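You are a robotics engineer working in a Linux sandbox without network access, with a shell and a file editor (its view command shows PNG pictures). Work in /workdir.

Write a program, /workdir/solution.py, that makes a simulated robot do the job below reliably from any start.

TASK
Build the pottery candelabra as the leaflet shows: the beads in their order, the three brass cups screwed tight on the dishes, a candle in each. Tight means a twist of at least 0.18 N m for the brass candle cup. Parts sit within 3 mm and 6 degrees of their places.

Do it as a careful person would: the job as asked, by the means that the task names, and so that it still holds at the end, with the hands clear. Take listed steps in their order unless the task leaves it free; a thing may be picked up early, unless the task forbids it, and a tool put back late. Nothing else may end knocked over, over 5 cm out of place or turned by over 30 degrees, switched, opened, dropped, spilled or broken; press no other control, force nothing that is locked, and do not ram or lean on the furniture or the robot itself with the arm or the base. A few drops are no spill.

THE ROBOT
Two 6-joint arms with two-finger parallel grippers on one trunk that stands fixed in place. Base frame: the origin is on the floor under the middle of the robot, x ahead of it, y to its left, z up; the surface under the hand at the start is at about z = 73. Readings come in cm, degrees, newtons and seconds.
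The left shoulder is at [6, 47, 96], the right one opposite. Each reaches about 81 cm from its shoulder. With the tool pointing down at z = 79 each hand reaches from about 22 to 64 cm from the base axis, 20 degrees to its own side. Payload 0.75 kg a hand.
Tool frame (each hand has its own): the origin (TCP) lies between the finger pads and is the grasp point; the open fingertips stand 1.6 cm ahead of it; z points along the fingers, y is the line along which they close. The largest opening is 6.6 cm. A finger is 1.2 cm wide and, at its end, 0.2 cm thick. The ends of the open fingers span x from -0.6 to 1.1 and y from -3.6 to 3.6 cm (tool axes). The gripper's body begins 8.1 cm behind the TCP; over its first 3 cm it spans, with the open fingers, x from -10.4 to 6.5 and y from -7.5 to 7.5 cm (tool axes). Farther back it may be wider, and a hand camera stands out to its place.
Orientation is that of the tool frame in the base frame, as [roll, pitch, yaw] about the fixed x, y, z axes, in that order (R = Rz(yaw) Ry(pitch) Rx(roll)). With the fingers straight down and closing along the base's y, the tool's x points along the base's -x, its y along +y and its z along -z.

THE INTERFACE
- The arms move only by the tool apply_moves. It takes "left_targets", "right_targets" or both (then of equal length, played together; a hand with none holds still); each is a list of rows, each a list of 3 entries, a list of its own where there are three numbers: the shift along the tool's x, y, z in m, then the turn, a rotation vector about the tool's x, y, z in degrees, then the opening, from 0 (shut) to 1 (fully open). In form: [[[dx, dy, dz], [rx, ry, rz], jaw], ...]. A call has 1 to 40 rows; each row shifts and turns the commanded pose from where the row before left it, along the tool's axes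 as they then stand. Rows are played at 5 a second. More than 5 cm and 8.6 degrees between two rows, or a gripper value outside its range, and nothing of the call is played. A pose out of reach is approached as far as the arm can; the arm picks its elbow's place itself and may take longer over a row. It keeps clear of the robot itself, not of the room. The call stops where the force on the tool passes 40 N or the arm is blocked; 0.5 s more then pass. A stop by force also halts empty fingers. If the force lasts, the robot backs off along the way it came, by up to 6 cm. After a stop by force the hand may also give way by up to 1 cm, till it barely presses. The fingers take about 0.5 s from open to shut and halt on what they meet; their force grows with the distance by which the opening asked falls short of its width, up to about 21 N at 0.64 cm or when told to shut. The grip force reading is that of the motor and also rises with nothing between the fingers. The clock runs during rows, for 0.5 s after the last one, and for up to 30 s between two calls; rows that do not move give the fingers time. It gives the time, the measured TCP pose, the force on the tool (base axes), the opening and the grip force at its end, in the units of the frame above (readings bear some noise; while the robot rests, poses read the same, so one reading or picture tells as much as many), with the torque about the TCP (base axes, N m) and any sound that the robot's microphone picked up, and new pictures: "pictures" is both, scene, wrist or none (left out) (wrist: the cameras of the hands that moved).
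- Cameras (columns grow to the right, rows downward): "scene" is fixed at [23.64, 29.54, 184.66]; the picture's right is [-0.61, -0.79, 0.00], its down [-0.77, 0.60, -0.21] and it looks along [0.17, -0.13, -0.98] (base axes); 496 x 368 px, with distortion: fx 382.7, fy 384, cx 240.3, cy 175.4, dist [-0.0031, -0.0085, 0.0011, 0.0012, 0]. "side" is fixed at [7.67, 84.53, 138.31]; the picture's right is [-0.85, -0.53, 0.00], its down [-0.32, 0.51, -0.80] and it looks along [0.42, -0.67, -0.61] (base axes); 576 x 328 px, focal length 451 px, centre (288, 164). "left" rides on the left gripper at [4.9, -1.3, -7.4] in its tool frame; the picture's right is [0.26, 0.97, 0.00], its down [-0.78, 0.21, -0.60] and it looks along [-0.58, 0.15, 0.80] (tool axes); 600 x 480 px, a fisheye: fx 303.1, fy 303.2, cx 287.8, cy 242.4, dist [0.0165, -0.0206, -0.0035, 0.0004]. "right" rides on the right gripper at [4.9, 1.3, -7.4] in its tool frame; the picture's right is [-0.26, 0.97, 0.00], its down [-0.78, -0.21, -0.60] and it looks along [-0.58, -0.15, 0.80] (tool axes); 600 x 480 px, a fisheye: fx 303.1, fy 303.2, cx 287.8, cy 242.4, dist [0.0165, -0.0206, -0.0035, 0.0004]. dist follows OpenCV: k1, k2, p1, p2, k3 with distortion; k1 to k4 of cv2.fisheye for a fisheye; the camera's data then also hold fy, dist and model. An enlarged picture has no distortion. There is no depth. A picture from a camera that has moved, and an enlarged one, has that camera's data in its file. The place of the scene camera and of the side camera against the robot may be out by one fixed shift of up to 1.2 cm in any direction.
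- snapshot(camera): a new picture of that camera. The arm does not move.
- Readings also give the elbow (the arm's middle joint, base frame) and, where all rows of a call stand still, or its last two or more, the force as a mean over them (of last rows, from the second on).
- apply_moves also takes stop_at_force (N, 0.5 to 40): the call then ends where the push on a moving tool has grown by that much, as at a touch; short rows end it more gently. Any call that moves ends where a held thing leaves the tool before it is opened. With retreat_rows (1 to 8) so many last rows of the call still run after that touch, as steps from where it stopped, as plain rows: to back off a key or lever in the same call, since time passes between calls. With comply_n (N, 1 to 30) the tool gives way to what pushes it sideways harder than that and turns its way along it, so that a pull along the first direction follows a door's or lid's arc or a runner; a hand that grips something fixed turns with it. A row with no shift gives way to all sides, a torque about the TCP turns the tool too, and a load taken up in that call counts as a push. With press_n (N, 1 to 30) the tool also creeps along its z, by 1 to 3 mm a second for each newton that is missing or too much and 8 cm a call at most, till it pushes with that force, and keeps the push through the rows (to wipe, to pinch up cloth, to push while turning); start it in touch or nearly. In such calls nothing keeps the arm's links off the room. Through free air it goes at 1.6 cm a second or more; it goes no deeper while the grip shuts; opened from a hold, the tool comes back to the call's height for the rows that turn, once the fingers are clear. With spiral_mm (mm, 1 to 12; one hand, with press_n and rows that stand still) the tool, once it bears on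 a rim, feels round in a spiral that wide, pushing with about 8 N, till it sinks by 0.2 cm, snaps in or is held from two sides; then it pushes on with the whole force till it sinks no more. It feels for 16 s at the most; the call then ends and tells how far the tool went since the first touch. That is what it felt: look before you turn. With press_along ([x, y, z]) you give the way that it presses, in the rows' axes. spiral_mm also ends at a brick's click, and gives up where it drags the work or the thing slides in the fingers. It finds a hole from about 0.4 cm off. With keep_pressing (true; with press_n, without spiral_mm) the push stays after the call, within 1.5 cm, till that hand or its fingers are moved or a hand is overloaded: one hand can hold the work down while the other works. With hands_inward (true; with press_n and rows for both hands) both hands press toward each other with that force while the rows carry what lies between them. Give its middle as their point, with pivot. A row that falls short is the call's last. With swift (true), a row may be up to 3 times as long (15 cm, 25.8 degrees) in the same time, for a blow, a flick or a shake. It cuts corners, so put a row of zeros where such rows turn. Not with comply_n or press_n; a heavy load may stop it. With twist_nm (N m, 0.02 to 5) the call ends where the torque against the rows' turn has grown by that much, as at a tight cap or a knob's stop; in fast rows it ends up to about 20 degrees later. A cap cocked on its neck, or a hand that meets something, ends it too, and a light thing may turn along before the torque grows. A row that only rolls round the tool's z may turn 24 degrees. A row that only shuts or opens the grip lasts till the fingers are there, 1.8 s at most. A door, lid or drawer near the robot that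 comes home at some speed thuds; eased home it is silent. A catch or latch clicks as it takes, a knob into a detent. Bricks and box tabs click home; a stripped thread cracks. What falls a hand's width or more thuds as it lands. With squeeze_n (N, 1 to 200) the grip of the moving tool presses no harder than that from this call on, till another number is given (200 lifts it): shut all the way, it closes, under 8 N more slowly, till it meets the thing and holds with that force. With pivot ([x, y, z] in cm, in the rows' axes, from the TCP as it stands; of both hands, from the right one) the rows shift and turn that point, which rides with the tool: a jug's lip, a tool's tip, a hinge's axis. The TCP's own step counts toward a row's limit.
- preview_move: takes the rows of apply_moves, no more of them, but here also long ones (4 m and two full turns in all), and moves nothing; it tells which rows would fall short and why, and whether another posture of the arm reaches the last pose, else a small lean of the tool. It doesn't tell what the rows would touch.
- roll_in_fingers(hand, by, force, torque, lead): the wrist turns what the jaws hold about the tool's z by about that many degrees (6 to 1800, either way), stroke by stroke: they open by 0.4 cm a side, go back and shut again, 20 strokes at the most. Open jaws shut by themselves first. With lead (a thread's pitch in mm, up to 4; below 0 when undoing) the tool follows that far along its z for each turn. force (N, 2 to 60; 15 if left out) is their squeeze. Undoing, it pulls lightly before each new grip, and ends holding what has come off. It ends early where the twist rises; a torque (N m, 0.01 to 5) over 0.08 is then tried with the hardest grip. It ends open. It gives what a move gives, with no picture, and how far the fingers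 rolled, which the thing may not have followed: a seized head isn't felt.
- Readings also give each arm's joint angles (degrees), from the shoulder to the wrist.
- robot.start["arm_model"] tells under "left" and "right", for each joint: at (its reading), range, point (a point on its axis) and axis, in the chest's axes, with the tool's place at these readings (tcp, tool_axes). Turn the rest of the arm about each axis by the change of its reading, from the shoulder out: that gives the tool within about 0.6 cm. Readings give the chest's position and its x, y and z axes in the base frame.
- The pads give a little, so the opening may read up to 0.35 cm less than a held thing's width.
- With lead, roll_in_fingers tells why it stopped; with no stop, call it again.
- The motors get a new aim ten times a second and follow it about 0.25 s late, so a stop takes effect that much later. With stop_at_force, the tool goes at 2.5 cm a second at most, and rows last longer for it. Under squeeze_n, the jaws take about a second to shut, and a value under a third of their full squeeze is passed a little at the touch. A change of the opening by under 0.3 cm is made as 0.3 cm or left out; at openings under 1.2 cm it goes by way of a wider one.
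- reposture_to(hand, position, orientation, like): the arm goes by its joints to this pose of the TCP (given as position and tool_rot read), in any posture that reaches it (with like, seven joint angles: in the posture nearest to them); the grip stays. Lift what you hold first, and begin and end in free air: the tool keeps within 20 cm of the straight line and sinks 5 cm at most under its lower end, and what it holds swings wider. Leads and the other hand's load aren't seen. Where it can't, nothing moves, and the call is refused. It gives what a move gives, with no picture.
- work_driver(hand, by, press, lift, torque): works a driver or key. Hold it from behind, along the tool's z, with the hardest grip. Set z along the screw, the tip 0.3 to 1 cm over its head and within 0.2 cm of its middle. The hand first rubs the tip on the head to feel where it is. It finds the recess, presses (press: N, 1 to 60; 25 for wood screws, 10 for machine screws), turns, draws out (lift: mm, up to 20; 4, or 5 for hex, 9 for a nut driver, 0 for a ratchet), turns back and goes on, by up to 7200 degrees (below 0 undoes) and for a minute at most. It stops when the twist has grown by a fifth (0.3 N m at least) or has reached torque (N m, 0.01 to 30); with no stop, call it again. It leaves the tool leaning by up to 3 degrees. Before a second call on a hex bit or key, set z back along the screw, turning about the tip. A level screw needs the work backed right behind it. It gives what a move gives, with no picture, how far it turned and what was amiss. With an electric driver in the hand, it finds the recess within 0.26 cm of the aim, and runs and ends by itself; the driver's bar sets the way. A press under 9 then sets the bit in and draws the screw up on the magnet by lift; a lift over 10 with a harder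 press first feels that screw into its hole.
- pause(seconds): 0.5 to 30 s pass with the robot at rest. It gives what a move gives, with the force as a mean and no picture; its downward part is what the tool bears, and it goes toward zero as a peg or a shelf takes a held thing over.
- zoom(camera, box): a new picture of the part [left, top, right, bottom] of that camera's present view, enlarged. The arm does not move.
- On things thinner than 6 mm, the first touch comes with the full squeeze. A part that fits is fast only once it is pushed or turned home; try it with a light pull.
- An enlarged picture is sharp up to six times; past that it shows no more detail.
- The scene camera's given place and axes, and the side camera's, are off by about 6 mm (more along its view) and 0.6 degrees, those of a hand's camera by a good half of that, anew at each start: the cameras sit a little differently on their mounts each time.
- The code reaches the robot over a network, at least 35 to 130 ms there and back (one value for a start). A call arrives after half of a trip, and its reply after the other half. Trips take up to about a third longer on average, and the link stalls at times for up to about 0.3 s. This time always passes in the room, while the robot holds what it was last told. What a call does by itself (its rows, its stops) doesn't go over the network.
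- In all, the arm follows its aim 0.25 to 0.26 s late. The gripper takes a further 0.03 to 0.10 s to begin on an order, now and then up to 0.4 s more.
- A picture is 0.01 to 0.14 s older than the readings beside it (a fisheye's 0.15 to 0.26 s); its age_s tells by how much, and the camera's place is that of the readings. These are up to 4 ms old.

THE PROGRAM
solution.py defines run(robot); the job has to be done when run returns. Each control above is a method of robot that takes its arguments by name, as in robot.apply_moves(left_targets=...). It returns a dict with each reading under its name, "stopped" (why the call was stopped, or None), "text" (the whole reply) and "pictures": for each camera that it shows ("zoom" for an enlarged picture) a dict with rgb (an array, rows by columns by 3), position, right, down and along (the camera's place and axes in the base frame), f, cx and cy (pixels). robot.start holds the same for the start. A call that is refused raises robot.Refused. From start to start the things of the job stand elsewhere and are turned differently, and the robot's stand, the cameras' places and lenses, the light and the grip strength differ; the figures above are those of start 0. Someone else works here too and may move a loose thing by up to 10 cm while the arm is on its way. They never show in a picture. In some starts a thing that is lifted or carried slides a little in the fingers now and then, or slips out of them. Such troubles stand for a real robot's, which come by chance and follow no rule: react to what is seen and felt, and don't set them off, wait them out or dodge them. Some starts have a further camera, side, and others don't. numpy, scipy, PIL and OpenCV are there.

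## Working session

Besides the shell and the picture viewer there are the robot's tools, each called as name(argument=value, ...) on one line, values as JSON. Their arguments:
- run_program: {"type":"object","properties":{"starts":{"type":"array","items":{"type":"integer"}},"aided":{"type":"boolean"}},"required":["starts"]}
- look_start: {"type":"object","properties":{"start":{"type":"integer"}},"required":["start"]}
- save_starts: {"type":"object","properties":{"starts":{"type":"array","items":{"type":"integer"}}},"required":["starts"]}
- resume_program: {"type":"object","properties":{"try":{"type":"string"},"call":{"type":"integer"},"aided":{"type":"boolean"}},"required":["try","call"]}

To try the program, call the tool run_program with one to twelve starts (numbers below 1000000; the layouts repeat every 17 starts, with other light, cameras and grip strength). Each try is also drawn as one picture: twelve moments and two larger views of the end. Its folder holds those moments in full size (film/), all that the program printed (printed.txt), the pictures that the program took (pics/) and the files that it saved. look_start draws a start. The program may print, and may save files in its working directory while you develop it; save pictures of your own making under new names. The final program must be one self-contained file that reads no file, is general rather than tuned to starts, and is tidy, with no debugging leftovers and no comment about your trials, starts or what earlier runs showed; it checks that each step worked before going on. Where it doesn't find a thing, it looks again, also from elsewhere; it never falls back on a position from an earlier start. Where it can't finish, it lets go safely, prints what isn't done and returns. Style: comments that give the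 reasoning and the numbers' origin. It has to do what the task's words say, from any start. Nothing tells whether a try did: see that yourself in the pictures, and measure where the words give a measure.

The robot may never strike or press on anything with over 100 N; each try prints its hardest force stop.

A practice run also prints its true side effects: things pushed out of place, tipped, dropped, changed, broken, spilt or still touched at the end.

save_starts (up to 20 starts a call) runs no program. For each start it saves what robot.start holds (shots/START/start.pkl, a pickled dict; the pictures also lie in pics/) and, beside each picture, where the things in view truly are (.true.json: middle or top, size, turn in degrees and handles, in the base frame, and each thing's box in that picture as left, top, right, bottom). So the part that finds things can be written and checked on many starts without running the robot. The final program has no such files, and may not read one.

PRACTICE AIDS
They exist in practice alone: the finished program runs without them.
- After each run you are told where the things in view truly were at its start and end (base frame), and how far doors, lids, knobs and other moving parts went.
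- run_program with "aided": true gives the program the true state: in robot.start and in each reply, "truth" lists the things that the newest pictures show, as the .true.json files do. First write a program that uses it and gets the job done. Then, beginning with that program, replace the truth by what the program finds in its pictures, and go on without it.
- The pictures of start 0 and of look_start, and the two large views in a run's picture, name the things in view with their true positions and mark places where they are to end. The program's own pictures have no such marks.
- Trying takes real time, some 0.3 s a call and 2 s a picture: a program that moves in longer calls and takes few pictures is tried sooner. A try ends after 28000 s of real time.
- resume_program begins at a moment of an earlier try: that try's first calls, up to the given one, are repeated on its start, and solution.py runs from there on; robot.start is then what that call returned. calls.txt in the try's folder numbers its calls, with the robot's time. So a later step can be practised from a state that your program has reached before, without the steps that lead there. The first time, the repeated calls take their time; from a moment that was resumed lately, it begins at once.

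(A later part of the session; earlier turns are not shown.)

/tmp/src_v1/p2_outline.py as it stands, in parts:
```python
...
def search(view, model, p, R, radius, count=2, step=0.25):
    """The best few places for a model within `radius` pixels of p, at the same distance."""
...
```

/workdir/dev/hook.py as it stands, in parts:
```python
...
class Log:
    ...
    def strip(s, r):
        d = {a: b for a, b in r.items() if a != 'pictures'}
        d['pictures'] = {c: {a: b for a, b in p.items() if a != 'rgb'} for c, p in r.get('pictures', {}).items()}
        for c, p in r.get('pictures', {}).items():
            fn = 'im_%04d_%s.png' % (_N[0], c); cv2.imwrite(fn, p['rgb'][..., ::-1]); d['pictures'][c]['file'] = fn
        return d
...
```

View /workdir/v/m.png

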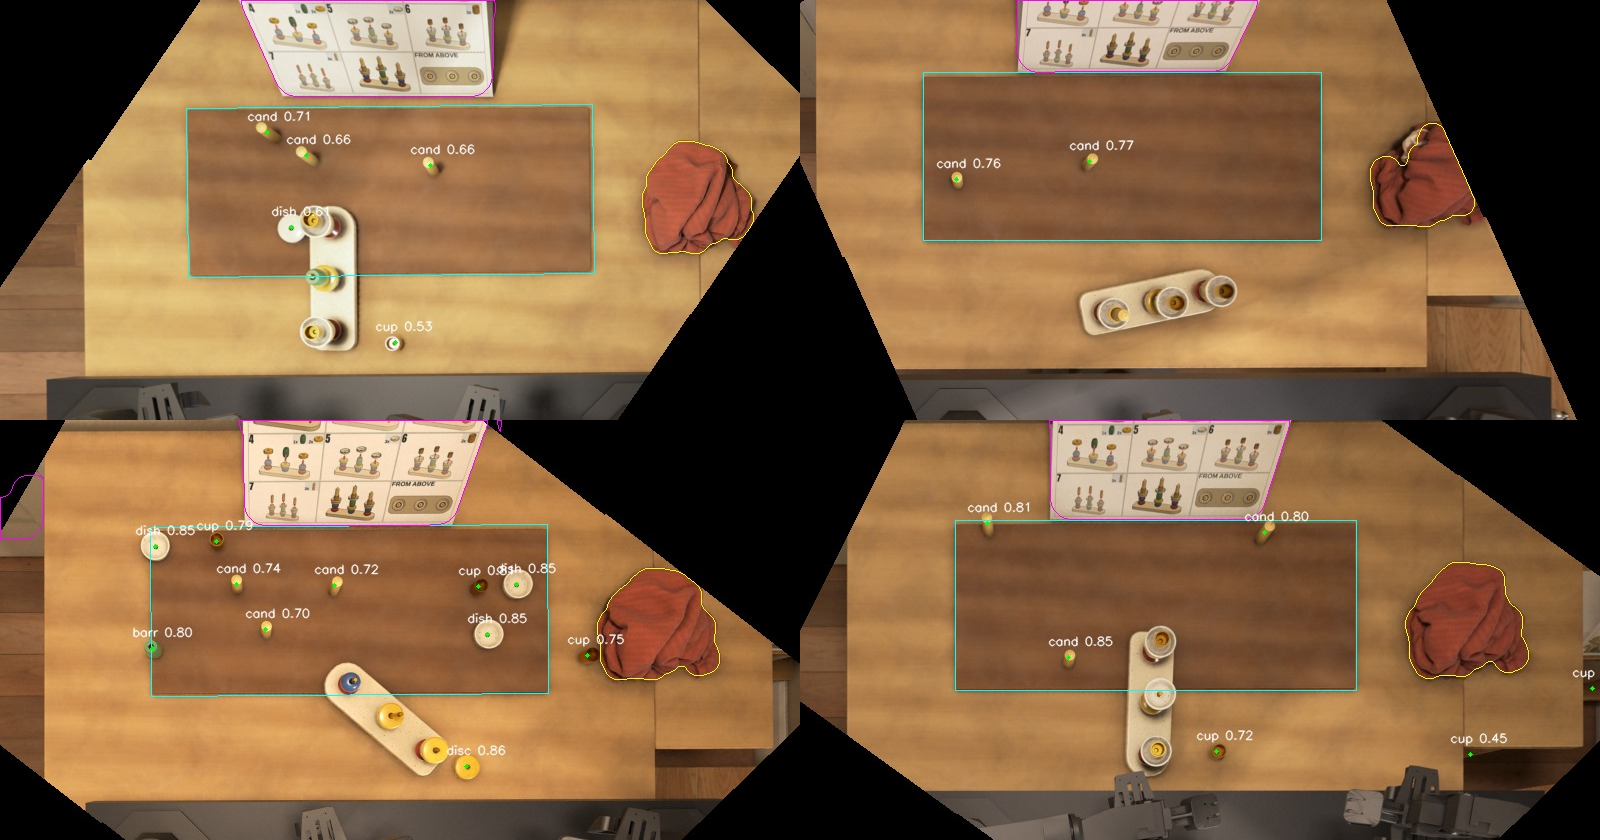

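```bash
cd /workdir && grep -v "  follow" runs/022_start4/debug.txt | grep -v "    thread" | awk -F'[][ ]' '($2>=196 && $2<=226) || ($2>=284 && $2<=305) || ($2>=329 && $2<=352)' | cut -c1-200 | grep -v "settle\|base in map\|offset"; awk -F'[][ ]' '($2>=414 && $2<=432) || ($2>=620 && $2<=657)' runs/022_start4/debug.txt | grep -v "  follow" | cut -c1-200
```

```text
[199 347s] at grasp [0.66 0.03 0.74]
[200 348s] gap 4.8 26.1
[201 350s] in hand disc 0.77 [1.   0.01 2.  ] [0.04 0.01 0.06] turn [ 1.38 -0.46 -0.61] gap 4.8
[201 350s] mount cost 0.1 lean 23 [ 50.12  24.02 111.37   0.43  19.52 -10.74]
[202 354s] in hand disc 0.78 [1.01 0.01 1.95] [ 0.01  0.01 -0.05] turn [-1.38  0.61  0.61] gap 4.8
[202 354s] sight left score 0.71 len 106 doubt 0.23 [ 0.01 -0.03 -0.03 -0.01  0.16  0.14]
[203 356s] stopped stopped in row 5 (left hand): the held thing left the tool; the commanded pose is now the measured one
[203 356s] TROUBLE stopped in row 5 (left hand): the held thing left the tool
[217 362s] survey [35.9   9.9  74.98] ['dish 32 -13 0.90', 'dish 57 -36 0.85', 'dish 68 32 0.85', 'candle 72 43 0.82', 'candle 45 27 0.82', 'disc 42 21 0.81', 'cup 45 -18 0.81', 'candle 70 -12 0.79', 
[218 374s] sight left score 0.72 len 179 doubt 1.51 [-0.13  0.   -0.   -0.15  0.39  0.1 ]
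[219 378s] sight left score 0.77 len 105 doubt 0.23 [ 0.03 -0.1  -0.07  0.12 -0.13 -0.02]
[219 378s] top disc 0.20 len 24 [ 0.01  0.   -0.21] tilt 0.3
[220 382s] sight left score 0.74 len 115 doubt 0.18 [ 0.06 -0.    0.01  0.04 -0.13  0.04]
[220 382s] top disc 0.16 len 24 [ 0. -0.  0.] tilt 0.3
[221 387s] sight left score 0.74 len 148 doubt 0.18 [-0.07  0.05 -0.07  0.14  0.03 -0.3 ]
[221 387s] top disc 0.19 len 24 [ 0.01 -0.   -0.18] tilt 0.4
[222 390s] sight left score 0.75 len 104 doubt 0.18 [ 0.07 -0.06  0.05 -0.14 -0.12  0.01]
[222 390s] top disc 0.18 len 24 [-0.01 -0.01 -0.12] tilt 0.5
[222 390s] TROUBLE the disc is not on its rod
[284 487s] at grasp [-0.09  0.01  0.1 ]
[285 489s] gap 4.9 26.3
[286 491s] in hand disc 0.83 [ 0.24 -0.01  1.26] [ 0.03 -0.01 -0.04] turn [ 0.38  0.47 -0.17] gap 4.9
[286 491s] mount cost 0.2 lean 24 [71.67 45.48 68.65 -3.42 40.9   2.3 ]
[287 493s] stopped stopped in row 7 (right hand): the held thing left the tool; the commanded pose is now the measured one
[287 493s] TROUBLE stopped in row 7 (right hand): the held thing left the tool
[301 501s] survey [35.1  10.3  74.98] ['dish 31 -13 0.90', 'dish 67 32 0.85', 'dish 56 -36 0.85', 'candle 71 43 0.82', 'cup 44 -18 0.81', 'candle 44 27 0.81', 'candle 69 -11 0.79', 'barrel 33 41 0.79'
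[301 501s] grasp right disc [ 41.7  -42.44  73.7 ] cost 3.4 lean 15 [ 12.    24.3  128.39 -30.11  17.09  62.79]
[302 512s] sight right score 0.70 len 193 doubt 1.53 [ 0.07  0.02 -0.07  0.28 -0.18 -0.17]
[302 512s] grasp right disc [ 41.7  -42.44  73.7 ] cost 1.9 lean 15 [ 12.    24.3  128.39 -30.11  17.09  62.79]
[303 518s] locate disc 0.75 len 25 [ 41.43 -41.91  73.55] [-0.27  0.53 -0.15] axis [0.02 0.04 1.  ] [0.75 0.69 0.66 0.57 0.53 0.52]
[303 518s] grasp right disc [ 41.43 -41.91  73.55] cost 3.0 lean 15 [ 16.2   26.34 124.6  -33.59  26.54  87.65]
[304 520s] near 0.78 [-0.07  0.1   0.18]
[331 565s] at grasp [-0.09  0.08  0.03]
[332 566s] gap 3.16 26.1
[333 568s] stopped stopped in row 6 (left hand): the held thing left the tool; the commanded pose is now the measured one
[333 568s] TROUBLE stopped in row 6 (left hand): the held thing left the tool
[347 575s] survey [35.1  10.3  74.98] ['dish 32 -13 0.90', 'barrel 31 41 0.87L', 'dish 57 -36 0.85', 'dish 68 32 0.85', 'candle 72 43 0.82', 'candle 45 27 0.81', 'cup 45 -18 0.80', 'candle 70 -11 0.79
[347 575s] grasp left barrel [30.92 41.44 74.62] cost 10.3 lean 45 [  8.85  36.85 111.61   4.95  69.55  -6.53]
[348 588s] sight left score 0.77 len 169 doubt 1.53 [-0.09 -0.14 -0.07  0.    0.22  0.07]
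[348 588s] grasp left barrel [30.92 41.44 74.62] cost 9.4 lean 50 [ 12.88  33.59 115.31  -0.48  63.97   5.66]
[349 593s] locate barrel 0.79 len 32 [30.66 41.54 74.22] [-0.26  0.1  -0.4 ] axis [ 0.98 -0.17 -0.07] [0.79 0.78 0.78 0.4  0.4  0.35]
[349 593s] grasp left barrel [30.66 41.54 74.22] cost 2.6 lean 64 [ 13.56  32.49 117.73  -1.57  60.26   5.8 ]
[350 596s] near 0.76 [ 0.07 -0.01  0.15]
[414 700s] settle 0.05
[415 701s] at grasp [-0.09  0.04  0.04]
[416 702s] gap 5.67 25.5
[417 704s] in hand dish 0.73 [ 0.37 -0.    1.29] [ 0.06 -0.   -0.08] turn [ 0.03  0.65 -0.02] gap 5.67
[417 704s] mount cost 0.1 lean 26 [63.48 49.05 53.58 -3.74 50.78  2.1 ]
[418 710s] in hand dish 0.70 [ 0.38 -0.01  1.29] [ 0.01 -0.01 -0.  ] turn [ 0.12  0.01 -0.06] gap 5.67
[418 710s] sight right score 0.63 len 177 doubt 0.27 [ 0.06  0.16  0.08 -0.09  0.06  0.69]
[419 712s] in hand dish 0.68 [ 0.37 -0.01  1.3 ] [-0.01 -0.01  0.02] turn [ 0.1  -0.01 -0.05] gap 5.67
[419 712s] sight right score 0.61 len 144 doubt 0.21 [-0.02  0.02  0.   -0.07  0.02  0.27]
[420 714s]     thread [-0.16  0.06  0.62] 0 [-1.5, -2.8, 1.1]
[421 714s]     thread [-0.07  0.13  0.2 ] 0 [-2.3, -2.2, 0.0]
[422 715s]     thread [ 0.15 -0.08  0.26] 1 [0.6, 0.3, 0.1]
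[423 716s]     thread [ 0.29 -0.29  0.24] 2 [0.3, 1.2, 1.7]
[424 717s]     thread [ 0.31 -0.44  0.11] 2 [-0.3, -0.2, 0.8]
[425 718s]     thread [ 0.26 -0.29  0.04] 3 [-0.8, -3.4, 2.8]
[426 719s]     thread [ 0.46 -0.26  0.1 ] 4 [0.3, 0.8, 0.4]
[427 719s]     thread [ 0.34 -0.27  0.04] 5 [-2.3, -3.0, 2.5]
[428 720s]     thread [ 0.52 -0.48  0.04] 6 [0.3, 1.2, 2.2]
[429 721s]     thread [ 0.45 -0.41  0.04] 7 [0.0, -2.4, 4.0]
[430 722s]     thread [ 0.36 -0.38  0.01] 8 [-1.7, -0.9, 1.6]
[430 722s] entered False
[431 723s] mount cost 0.1 lean 26 [63.32 49.62 52.34 -3.26 51.59  1.75]
[432 726s] in hand dish 0.71 [ 0.39 -0.01  1.28] [ 0.02 -0.01 -0.02] turn [-0.08  1.66  0.03] gap 5.67
[432 726s] sight right score 0.65 len 174 doubt 0.35 [-0.17  0.11  0.01  0.07  0.34  0.07]
[620 1061s] at grasp [-0.23 -0.03  0.39]
[621 1063s] gap 2.7 25.9
[622 1065s] in hand cup 0.78 [-0.19  0.02  1.6 ] [-0.01  0.02  0.11] turn [-0.94 -0.35  0.  ] gap 2.7
[622 1065s] mount cost 0.8 lean 0 [51.36 25.49 88.45 -2.19 64.36  1.82]
[623 1071s] in hand cup 0.77 [-0.19  0.02  1.61] [-0.    0.02  0.01] turn [ 0.13 -0.02 -0.  ] gap 2.7
[623 1071s] sight left score 0.62 len 281 doubt 0.20 [ 0.04 -0.02 -0.05  0.01  0.18 -0.48]
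[624 1073s] in hand cup 0.76 [-0.19  0.02  1.61] [ 0.    0.02 -0.  ] turn [ 0.03  0.12 -0.  ] gap 2.7
[624 1073s] sight left score 0.62 len 269 doubt 0.18 [ 0.02 -0.   -0.05 -0.04 -0.01 -0.17]
[625 1074s]     thread [0.43 0.21 1.12] 0 [0.2, 0.0, 1.0]
[626 1075s]     thread [0.47 0.3  1.02] 0 [1.1, 0.9, 0.2]
[627 1076s]     thread [0.48 0.6  0.62] 0 [-1.3, 0.9, 0.5]
[628 1076s]     thread [0.62 0.41 0.51] 0 [0.5, 0.9, 0.8]
[629 1077s]     thread [0.57 0.48 0.37] 0 [0.6, -1.5, 2.0]
[630 1078s]     thread [0.62 0.51 0.21] 0 [1.1, -0.2, -0.2]
[631 1079s]     thread [0.67 0.52 0.13] 1 [0.0, -0.7, 0.4]
[632 1080s]     thread [ 0.69  0.5  -0.02] 1 [-0.4, 0.2, 7.3]
[633 1081s]     thread [ 0.69  0.49 -0.02] 2 [-1.8, -0.9, 8.0]
[634 1081s]     thread [ 0.67  0.47 -0.03] 3 [-3.1, 1.5, 7.8]
[635 1082s]     thread [ 0.69  0.47 -0.03] 4 [-0.1, 0.4, 6.9]
[636 1083s]     thread [ 0.68  0.46 -0.04] 5 [-2.4, 1.7, 11.4]
[637 1084s]     thread [ 0.65  0.44 -0.04] 6 [-2.0, 0.1, 9.5]
[638 1085s]     thread [ 0.66  0.44 -0.05] 7 [-0.6, 0.2, 10.9]
[639 1086s]     thread [ 0.59  0.41 -0.09] 8 [-3.4, 2.8, 13.2]
[639 1086s] entered False
[640 1087s] mount cost 0.8 lean 0 [51.36 25.54 88.35 -2.27 64.36  1.88]
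[641 1089s] in hand cup 0.75 [-0.21  0.02  1.54] [-0.02  0.02 -0.07] turn [ 0.14  0.11 -0.  ] gap 2.7
[641 1089s] sight left score 0.63 len 294 doubt 0.35 [-0.02  0.05 -0.05  0.04  0.21 -0.24]
[642 1091s] in hand cup 0.76 [-0.21  0.02  1.54] [ 0.    0.02 -0.  ] turn [-0.12  0.09  0.  ] gap 2.7
[642 1091s] sight left score 0.62 len 273 doubt 0.20 [-0.03 -0.02  0.   -0.04 -0.03  0.05]
[643 1093s]     thread [0.62 0.26 0.82] 0 [1.1, -0.6, 0.2]
[644 1094s]     thread [0.67 0.51 0.54] 0 [0.3, -0.5, 0.3]
[645 1094s]     thread [0.61 0.54 0.24] 0 [-0.1, 0.4, 0.3]
[646 1095s]     thread [0.61 0.44 0.06] 0 [1.0, -0.8, -0.5]
[647 1096s]     thread [ 0.56  0.41 -0.02] 0 [0.4, -0.6, 0.6]
[648 1097s]     thread [ 0.56  0.41 -0.04] 1 [0.0, 0.2, 5.1]
[649 1098s]     thread [ 0.56  0.4  -0.04] 2 [-1.2, -0.4, 8.6]
[650 1099s]     thread [ 0.52  0.35 -0.05] 3 [-1.8, 0.1, 9.7]
[651 1099s]     thread [ 0.54  0.35 -0.04] 4 [-0.7, 0.9, 8.1]
[652 1100s]     thread [ 0.53  0.35 -0.05] 5 [-0.6, 2.3, 8.1]
[653 1101s]     thread [ 0.53  0.35 -0.05] 6 [-2.1, -0.7, 6.6]
[654 1102s]     thread [ 0.53  0.35 -0.05] 7 [-1.2, 0.2, 8.6]
[655 1103s]     thread [ 0.49  0.33 -0.08] 8 [-2.9, 1.8, 11.7]
[655 1103s] entered False
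[656 1104s] mount cost 0.9 lean 0 [51.28 25.47 88.62 -2.2  63.98  1.83]
[657 1106s] in hand cup 0.74 [-0.21  0.02  1.53] [-0.    0.02 -0.01] turn [ 0.03  0.07 -0.  ] gap 2.7
[657 1106s] sight left score 0.63 len 296 doubt 0.35 [ 0.03 -0.02 -0.01 -0.13  0.08 -0.02]
```

```bash
cd /workdir && awk -F'[][ ]' '($2>=418 && $2<=431) || ($2>=622 && $2<=633)' runs/022_start4/debug.txt | cut -c1-200 | grep "follow\|thread"; echo; awk -F'[][ ]' '($2>=444 && $2<=459) || ($2>=517 && $2<=533)' runs/022_start26/debug.txt | cut -c1-200 | grep "follow\|thread\|mount"
```

```text
[418 710s]   follow right 21 miss [-0.58 -0.1  -0.13  0.09  0.37 -0.74] xyz [-0.54  0.34 -0.14] F [1.2, 1.2, 0.5] 
[419 712s]   follow right 2 miss [ 0.55  0.16 -0.37 -0.27 -0.2   0.53] xyz [ 0.4  -0.42 -0.11] F [-0.6, -0.9, 0.1] 
[420 714s]   follow right 1 miss [ 0.04 -0.18 -0.03 -0.06 -0.35 -0.3 ] xyz [-0.03 -0.14 -0.28] F [-1.5, -2.8, 1.1] 
[420 714s]     thread [-0.16  0.06  0.62] 0 [-1.5, -2.8, 1.1]
[421 714s]   follow right 1 miss [-0.08 -0.33  0.3   0.02 -0.41  0.01] xyz [-0.09 -0.01 -0.23] F [-2.3, -2.2, 0.0] 
[421 714s]     thread [-0.07  0.13  0.2 ] 0 [-2.3, -2.2, 0.0]
[422 715s]   follow right 1 miss [-0.08  0.13  0.09  0.38  0.41 -0.24] xyz [0.09 0.16 0.28] F [0.6, 0.3, 0.1] touch
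[422 715s]     thread [ 0.15 -0.08  0.26] 1 [0.6, 0.3, 0.1]
[423 716s]   follow right 1 miss [ 0.02  0.18  0.11  0.33  0.74 -0.02] xyz [0.23 0.22 0.4 ] F [0.3, 1.2, 1.7] touch
[423 716s]     thread [ 0.29 -0.29  0.24] 2 [0.3, 1.2, 1.7]
[424 717s]   follow right 1 miss [-0.06  0.05  0.33  0.41  0.33 -0.38] xyz [0.15 0.2  0.34] F [-0.3, -0.2, 0.8] touch
[424 717s]     thread [ 0.31 -0.44  0.11] 2 [-0.3, -0.2, 0.8]
[425 718s]   follow right 1 miss [0.01 0.2  0.06 0.14 0.42 0.22] xyz [0.12 0.15 0.34] F [-0.8, -3.4, 2.8] touch
[425 718s]     thread [ 0.26 -0.29  0.04] 3 [-0.8, -3.4, 2.8]
[426 719s]   follow right 1 miss [ 0.02  0.19  0.44  0.37  0.36 -0.02] xyz [0.25 0.23 0.57] F [0.3, 0.8, 0.4] touch
[426 719s]     thread [ 0.46 -0.26  0.1 ] 4 [0.3, 0.8, 0.4]
[427 719s]   follow right 1 miss [ 0.    0.25  0.37 -0.07  0.58  0.1 ] xyz [0.14 0.34 0.62] F [-2.3, -3.0, 2.5] touch
[427 719s]     thread [ 0.34 -0.27  0.04] 5 [-2.3, -3.0, 2.5]
[428 720s]   follow right 1 miss [-0.03  0.22  0.28  0.48  0.63 -0.51] xyz [0.23 0.26 0.55] F [0.3, 1.2, 2.2] touch
[428 720s]     thread [ 0.52 -0.48  0.04] 6 [0.3, 1.2, 2.2]
[429 721s]   follow right 1 miss [0.13 0.33 0.47 0.29 0.53 0.08] xyz [0.38 0.26 0.78] F [0.0, -2.4, 4.0] touch
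[429 721s]     thread [ 0.45 -0.41  0.04] 7 [0.0, -2.4, 4.0]
[430 722s]   follow right 1 miss [-0.04  0.27  0.56 -0.05  0.18 -0.12] xyz [0.09 0.32 0.72] F [-1.7, -0.9, 1.6] touch
[430 722s]     thread [ 0.36 -0.38  0.01] 8 [-1.7, -0.9, 1.6]
[431 723s]   follow right 3 miss [-0.11  0.26  0.19  0.45  0.41 -0.33] xyz [0.1  0.21 0.51] F [-0.3, 0.6, -2.6] 
[622 1065s]   follow left 5 miss [-0.11 -0.36  0.86 -0.26 -1.39  0.59] xyz [-0.18 -0.01  0.07] F [0.0, -0.3, -3.2] 
[623 1071s]   follow left 26 miss [-0.52 -0.01  1.03  0.31 -1.52 -0.29] xyz [-0.25 -0.19  0.51] F [0.9, -2.5, -0.7] 
[624 1073s]   follow left 3 miss [ 0.09 -0.15  0.36 -0.09 -1.71  0.  ] xyz [-0.22  0.37  0.04] F [0.0, -0.4, 0.3] 
[625 1074s]   follow left 1 miss [ 0.15  0.08  0.32 -0.09 -1.66  0.07] xyz [-0.17  0.38  0.21] F [0.2, 0.0, 1.0] 
[625 1074s]     thread [0.43 0.21 1.12] 0 [0.2, 0.0, 1.0]
[626 1075s]   follow left 1 miss [-0.1   0.2  -0.05  0.23 -1.05 -0.27] xyz [-0.23  0.29  0.14] F [1.1, 0.9, 0.2] 
[626 1075s]     thread [0.47 0.3  1.02] 0 [1.1, 0.9, 0.2]
[627 1076s]   follow left 1 miss [-0.02 -0.25  0.1  -0.45 -1.46  0.09] xyz [-0.42  0.28 -0.16] F [-1.3, 0.9, 0.5] 
[627 1076s]     thread [0.48 0.6  0.62] 0 [-1.3, 0.9, 0.5]
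[628 1076s]   follow left 1 miss [-0.04  0.1   0.11  0.35 -1.49  0.09] xyz [-0.2   0.41  0.14] F [0.5, 0.9, 0.8] 
[628 1076s]     thread [0.62 0.41 0.51] 0 [0.5, 0.9, 0.8]
[629 1077s]   follow left 1 miss [ 0.02  0.12  0.04 -0.21 -1.41 -0.01] xyz [-0.31  0.33  0.11] F [0.6, -1.5, 2.0] 
[629 1077s]     thread [0.57 0.48 0.37] 0 [0.6, -1.5, 2.0]
[630 1078s]   follow left 1 miss [ 0.02 -0.04  0.23 -0.11 -1.76  0.06] xyz [-0.31  0.38  0.08] F [1.1, -0.2, -0.2] touch
[630 1078s]     thread [0.62 0.51 0.21] 0 [1.1, -0.2, -0.2]
[631 1079s]   follow left 1 miss [ 0.02  0.21 -0.01 -0.06 -1.6  -0.05] xyz [-0.33  0.42  0.17] F [0.0, -0.7, 0.4] touch
[631 1079s]     thread [0.67 0.52 0.13] 1 [0.0, -0.7, 0.4]
[632 1080s]   follow left 1 miss [ 0.02  0.26  0.01 -0.   -1.6   0.03] xyz [-0.3   0.42  0.21] F [-0.4, 0.2, 7.3] touch
[632 1080s]     thread [ 0.69  0.5  -0.02] 1 [-0.4, 0.2, 7.3]
[633 1081s]   follow left 1 miss [-0.    0.18  0.21  0.03 -1.85  0.  ] xyz [-0.3   0.41  0.25] F [-1.8, -0.9, 8.0] touch
[633 1081s]     thread [ 0.69  0.49 -0.02] 2 [-1.8, -0.9, 8.0]

[444 778s]   follow right 31 miss [-0.05  0.61 -1.45  0.24  1.01 -0.1 ] xyz [-0.05 -0.18 -0.18] F [-2.0, -6.1, -1.8] 
[445 779s]   follow right 2 miss [ 0.06 -0.56  0.27 -0.06 -0.07 -0.07] xyz [ 0.04  0.01 -0.39] F [-2.7, -5.3, -0.9] 
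[446 780s]   follow right 1 miss [ 0.   -0.33  0.9  -0.07 -0.44 -0.12] xyz [0.07 0.18 0.15] F [2.7, 3.7, -1.5] 
[446 780s]     thread [0.07 0.19 1.05] 0 [2.7, 3.7, -1.5]
[447 781s]   follow right 1 miss [-0.14  0.44 -0.27  0.28  0.57  0.01] xyz [0.03 0.14 0.28] F [-0.5, -0.9, -0.2] 
[447 781s]     thread [0.09 0.22 1.08] 1 [-0.5, -0.9, -0.2]
[448 782s]   follow right 1 miss [-0.01 -0.36  0.66 -0.19 -0.55  0.13] xyz [-0.04  0.08  0.  ] F [0.1, -0.8, -0.6] 
[448 782s]     thread [-0.03  0.14  0.72] 1 [0.1, -0.8, -0.6]
[449 783s]   follow right 1 miss [-0.03  0.07 -0.4   0.25  0.06 -0.18] xyz [-0.01 -0.15 -0.13] F [-0.6, -2.6, 0.3] 
[449 783s]     thread [-0.02 -0.13  0.33] 1 [-0.6, -2.6, 0.3]
[450 784s]   follow right 1 miss [ 0.01 -0.06  0.36 -0.34 -0.05  0.06] xyz [-0.04  0.17  0.12] F [0.3, 1.0, 0.0] touch
[450 784s]     thread [-0.05  0.14  0.21] 1 [0.3, 1.0, 0.0]
[451 785s]   follow right 1 miss [ 0.   -0.02  0.21 -0.18 -0.15  0.04] xyz [-0.03  0.06  0.09] F [-1.2, -1.7, 2.6] touch
[451 785s]     thread [-0.05  0.11  0.05] 1 [-1.2, -1.7, 2.6]
[452 786s]   follow right 1 miss [-0.03  0.18  0.15 -0.11 -0.13 -0.01] xyz [-0.04  0.07  0.25] F [0.6, -0.3, 6.0] touch
[452 786s]     thread [-0.05  0.11  0.05] 2 [0.6, -0.3, 6.0]
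[453 786s]   follow right 1 miss [-0.07  0.21  0.38 -0.23 -0.05  0.08] xyz [-0.04  0.22  0.39] F [-0.6, 0.5, 3.5] touch
[453 786s]     thread [-0.05  0.11  0.05] 3 [-0.6, 0.5, 3.5]
[454 787s]   follow right 1 miss [ 0.01  0.14  0.53 -0.31 -0.97  0.07] xyz [-0.12 -0.03  0.41] F [0.0, -1.7, 7.7] touch
[454 787s]     thread [-0.03  0.12  0.04] 4 [0.0, -1.7, 7.7]
[455 788s]   follow right 1 miss [ 0.07  0.28  0.36  0.07 -0.02 -0.03] xyz [0.17 0.12 0.45] F [1.4, -1.4, 5.8] touch
[455 788s]     thread [0.01 0.18 0.04] 5 [1.4, -1.4, 5.8]
[456 789s]   follow right 1 miss [-0.05  0.49  0.02 -0.44  0.22  0.13] xyz [-0.11  0.22  0.47] F [-0.4, 1.9, 9.4] touch
[456 789s]     thread [0.02 0.19 0.03] 6 [-0.4, 1.9, 9.4]
[457 790s]   follow right 1 miss [ 0.03  0.26  0.52 -0.   -0.79 -0.06] xyz [ 0.02 -0.02  0.51] F [0.1, -1.6, 9.0] touch
[457 790s]     thread [0.03 0.2  0.03] 7 [0.1, -1.6, 9.0]
[458 791s]   follow right 1 miss [ 0.12  0.36  0.39 -0.29  0.12 -0.02] xyz [0.13 0.23 0.54] F [1.4, 1.7, 9.1] touch
[458 791s]     thread [0.03 0.21 0.03] 8 [1.4, 1.7, 9.1]
[459 792s]   follow right 3 miss [-0.    0.57 -0.94 -0.24  0.55 -0.13] xyz [-0.14 -0.09  0.05] F [0.6, -0.6, -2.0] 
[459 792s] mount cost 1.8 lean 0 [62.38 43.45 58.14 -0.48 78.66  0.28]
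[517 892s]   follow left 4 miss [-0.02  0.01  0.17 -0.58 -0.31  0.38] xyz [-0.06 -0.12  0.07] F [-0.6, -0.2, -2.1] 
[517 892s] mount cost 0.0 lean 31 [ 52.21   8.75 117.66   3.86  22.35  -3.83]
[518 896s]   follow left 11 miss [ 0.19  0.1   0.1  -0.11  0.14  0.28] xyz [0.17 0.   0.17] F [2.3, -2.7, -0.1] 
[519 898s]   follow left 2 miss [-0.19 -0.32 -0.04  0.31  0.19 -0.45] xyz [-0.07 -0.07 -0.24] F [0.5, -0.6, 0.5] 
[520 899s]   follow left 1 miss [-0.02  0.07 -0.05 -0.54  0.03  0.8 ] xyz [-0.09 -0.05  0.03] F [0.4, 0.1, 0.9] 
[520 899s]     thread [-0.09 -0.06  0.93] 0 [0.4, 0.1, 0.9]
[521 900s]   follow left 1 miss [ 0.04 -0.08  0.16  0.24 -0.37 -0.07] xyz [ 0.04  0.06 -0.03] F [-0.3, 1.4, 0.4] 
[521 900s]     thread [0.   0.07 0.65] 0 [-0.3, 1.4, 0.4]
[522 901s]   follow left 1 miss [ 0.03 -0.01  0.28  0.42 -0.46 -0.53] xyz [0.07 0.03 0.08] F [1.3, -0.1, -0.3] 
[522 901s]     thread [0.06 0.07 0.5 ] 0 [1.3, -0.1, -0.3]
[523 902s]   follow left 1 miss [-0.01  0.11 -0.33 -0.48  0.84  0.25] xyz [-0.01 -0.09  0.04] F [-0.2, -1.0, 0.9] 
[523 902s]     thread [ 0.04 -0.14  0.3 ] 0 [-0.2, -1.0, 0.9]
[524 903s]   follow left 1 miss [ 0.04  0.21  0.11  0.13 -0.19 -0.17] xyz [0.05 0.01 0.2 ] F [-1.8, 0.7, 3.5] touch
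[524 903s]     thread [ 0.07 -0.04  0.21] 0 [-1.8, 0.7, 3.5]
[525 904s]   follow left 1 miss [ 0.01  0.25  0.23  0.16 -0.34 -0.15] xyz [ 0.05 -0.03  0.27] F [-2.1, 0.4, 6.5] touch
[525 904s]     thread [ 0.08 -0.05  0.21] 1 [-2.1, 0.4, 6.5]
[526 905s]   follow left 1 miss [ 0.03  0.42  0.2   0.14 -0.36 -0.13] xyz [ 0.06 -0.01  0.39] F [-1.6, 2.0, 6.7] touch
[526 905s]     thread [ 0.1  -0.05  0.21] 2 [-1.6, 2.0, 6.7]
[527 905s]   follow left 1 miss [ 0.09  0.36  0.25  0.57 -0.36 -0.58] xyz [0.15 0.04 0.37] F [-0.9, 3.4, 7.4] touch
[527 905s]     thread [ 0.22 -0.16  0.22] 3 [-0.9, 3.4, 7.4]
[528 906s]   follow left 1 miss [ 0.01  0.44  0.33 -0.61 -0.19  0.36] xyz [ 0.04 -0.18  0.52] F [-1.6, 1.8, 7.5] touch
[528 906s]     thread [ 0.24 -0.19  0.22] 4 [-1.6, 1.8, 7.5]
[529 907s]   follow left 1 miss [ 0.14  0.49  0.34  0.44 -0.06 -0.16] xyz [ 0.27 -0.07  0.58] F [-1.8, 3.8, 9.8] touch
[529 907s]     thread [ 0.24 -0.18  0.22] 5 [-1.8, 3.8, 9.8]
[530 908s]   follow left 1 miss [ 0.03  0.45  0.42  0.31 -0.69 -0.3 ] xyz [ 0.08 -0.03  0.48] F [-2.7, 4.1, 10.8] touch
[530 908s]     thread [ 0.29 -0.22  0.21] 6 [-2.7, 4.1, 10.8]
[531 909s]   follow left 1 miss [-0.07  0.52  0.37  0.15  0.28 -0.14] xyz [ 0.19 -0.28  0.69] F [-3.2, 2.2, 10.0] touch
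[531 909s]     thread [ 0.36 -0.28  0.21] 7 [-3.2, 2.2, 10.0]
[532 910s]   follow left 1 miss [ 0.26  0.48  0.49 -0.02 -0.11  0.15] xyz [ 0.34 -0.11  0.67] F [-0.3, 4.2, 8.9] touch
[532 910s]     thread [ 0.39 -0.39  0.22] 8 [-0.3, 4.2, 8.9]
[533 911s]   follow left 3 miss [-0.1   0.2  -0.26 -0.2  -0.13  0.22] xyz [-0.2   0.07 -0.04] F [-1.0, 0.1, -2.3] 
[533 911s] mount cost 0.0 lean 32 [ 52.2    8.52 118.04   4.24  21.74  -4.18]
```

```bash
cd /workdir && for s in 0 1 3 4 5 6 7 26; do echo "== $s"; grep -E "stroke|steps|===== put a cup|top cup" runs/022_start$s/debug.txt | python -c "
import sys,re
for l in sys.stdin:
    if '=====' in l: print(); print('  ',end='')
    elif 'stroke' in l: m=re.search(r'stroke (\S+) turned (\S+)',l); print('%s/%s'%(m[1],m[2].split('.')[0]),end=' ')
    elif 'top cup' in l: m=re.search(r'\[[^\]]* +(\S+) *\] tilt (\S+)',l); print('h%s,t%s'%(m[1],m[2]),end=' ')
    else: print(re.sub(r' +',' ',l.split('steps')[1].strip()).replace('0.','.'),end=' ')
print()"; done
```

```text
== 0

  0.04/279 h0.35,t1.6 0.07/278 h0.19,t1.2 0.04/277 h0.18,t1.2 -0.15/247 [-.15 .21 .22 .2 .23 .28 .26 .29 .22 .19 .21 .23 .24 .26 .31 .25 .16] reached .247 h0.18,t2.0 
  0.07/279 h0.17,t1.6 0.06/278 h0.07,t1.7 0.05/279 h-0.04,t1.7 -0.19/248 [-.19 .26 .23 .27 .28 .29 .23 .21 .21 .17 .22 .23 .24 .21 .25 .26 .25] reached .249 h0.08,t1.3 
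  0.05/278 h0.36,t1.0 0.07/279 h0.21,t1.3 0.05/279 h0.12,t1.4 0.06/278 h0.07,t1.1 -0.18/54 [-.18 .23 .24 .26 .27 .24 .24 .29 .27 .26 .21 .16 .18 .22 .25 .17 .21] reached .245 h0.25,t0.5 
== 1

  0.08/280 h0.24,t0.7 0.08/278 h0.14,t0.6 0.06/278 h0.07,t0.6 -0.19/242 [-.19 .21 .22 .26 .32 .29] reached .258 h0.13,t0.8 
  0.05/277 h0.26,t1.4 0.06/281 h0.16,t1.5 0.04/278 h0.06,t1.1 -0.25/253 [-.25 .25 .32 .3 ] reached .258 h0.05,t0.9 
  0.07/279 h0.18,t1.0 0.11/279 h0.15,t1.9 0.05/278 h0.1,t1.5 -0.16/262 [-.16 .2 .23 .28 .28 .29] reached .255 h0.07,t3.5 
== 3

  0.08/277 h0.27,t1.1 0.06/279 h0.18,t1.1 0.11/279 h0.09,t1.3 -0.20/244 [-.2 .18 .18 .19 .25 .26 .34 .42] reached .310 h0.08,t2.5 
  0.04/282 h0.22,t1.2 0.03/277 h0.08,t1.4 0.08/278 h-0.01,t0.9 -0.27/254 [-.27 .32 .38 .37] reached .327 h-0.04,t2.0 
  
== 4

  0.03/280 h0.2,t1.5 0.08/277 h0.09,t1.5 0.04/280 h0.08,t0.3 -0.16/241 [-.16 .18 .23 .25 .19 .27 .29 .23 .29 .3 .26 .2 .22 .18 .09 .17 .18] reached .251 h0.06,t1.8 
  0.04/280 h0.31,t0.7 0.09/277 h0.2,t0.8 0.03/280 h0.12,t0.4 -0.17/241 [-.17 .18 .19 .25 .25 .26 .27 .27 .29 .31] reached .261 h0.05,t3.5 
  0.08/279 h0.28,t1.1 0.07/279 h0.2,t1.3 0.05/279 h0.08,t1.3 -0.17/252 [-.17 .26 .21 .2 .19 .22 .2 .24 .29 .31 .21 .18 .24 .12 .21 .27 .05] reached .247 h0.08,t1.4 
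== 5

  0.09/282 h0.27,t0.7 0.09/278 h0.19,t0.7 0.07/280 h0.1,t0.6 -0.16/275 [-.16 .12 .16 .18 .16 .21 .26 .21 .19 .18 .17 .17 .15] reached .196 h0.,t0.7 -0.15/3 [-.15 .16 .19 .09 .22 .2 .25 .25 .26 .23 .21 .2 .18 .21 .21 .17 .16] reached .224 h0.21,t0.2 
  0.07/278 h0.31,t0.8 0.06/278 h0.22,t0.6 0.06/279 h0.03,t1.2 0.17/278 [.17 .16 .19 .22 .25 .17 .18 .2 .22 .23 .15 .15] reached .191 h-0.05,t1.3 -0.21/3 [-.21 .21 .21 .25 .21 .24 .28 .18 .16 .17 .23 .14 .18 .07 .01 .09 .19] reached .213 h0.12,t1.2 
  0.09/280 h0.3,t1.2 0.09/280 h0.21,t0.9 0.06/277 h0.11,t1.1 -0.22/247 [-.22 .14 .27 .2 .17 .19 .24 .26 .23 .26 .23 .21 .25 .32 .1 .13 .17] reached .229 h0.22,t1.1 
== 6

  0.05/282 h0.29,t1.1 0.11/277 h0.17,t1.1 0.07/278 h0.13,t1.0 -0.19/248 [-.19 .23 .19 .31 .27 .29] reached .260 h0.03,t1.6 
  0.04/279 h0.35,t1.4 0.05/278 h0.28,t1.1 0.07/279 h0.14,t1.3 -0.23/258 [-.23 .24 .31 .27 .29] reached .260 h0.17,t3.7 
  0.03/276 h0.32,t0.8 0.10/280 h0.24,t0.8 0.08/279 h0.09,t1.7 -0.14/240 [-.14 .16 .2 .23 .26 .27 .34] reached .258 h0.16,t1.0 
== 7

  0.12/280 h0.29,t0.8 0.07/277 h0.19,t0.9 0.09/278 h0.09,t0.2 -0.12/248 [-.12 .23 .22 .25 .31 .22 .26 .3 .34] reached .270 h0.14,t0.6 
  0.09/277 h0.31,t0.7 0.09/279 h0.19,t0.9 0.03/279 h0.1,t0.9 -0.20/255 [-.2 .21 .29 .33 .27] reached .267 h0.18,t2.2 
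  0.01/279 h0.35,t0.9 0.07/280 h0.22,t1.1 0.06/278 h0.15,t0.9 -0.17/246 [-.17 .17 .21 .27 .27 .34] reached .264 h0.22,t2.3 
== 26

  0.07/281 h0.35,t0.3 0.08/278 h0.24,t0.4 0.09/278 h0.17,t0.6 -0.27/249 [-.27 .3 .35 .38] reached .314 h0.09,t2.9 
  0.03/278 h0.28,t1.3 0.04/278 h0.15,t1.3 0.05/279 h0.03,t1.0 -0.27/257 [-.27 .22 .27 .27 .32] reached .258 h0.13,t1.7 
  0.09/279 h0.35,t1.4 0.09/278 h0.26,t1.7 0.08/279 h0.16,t1.2 -0.16/243 [-.16 .21 .21 .27 .29 .29 .32] reached .268 h0.23,t2.8 
```

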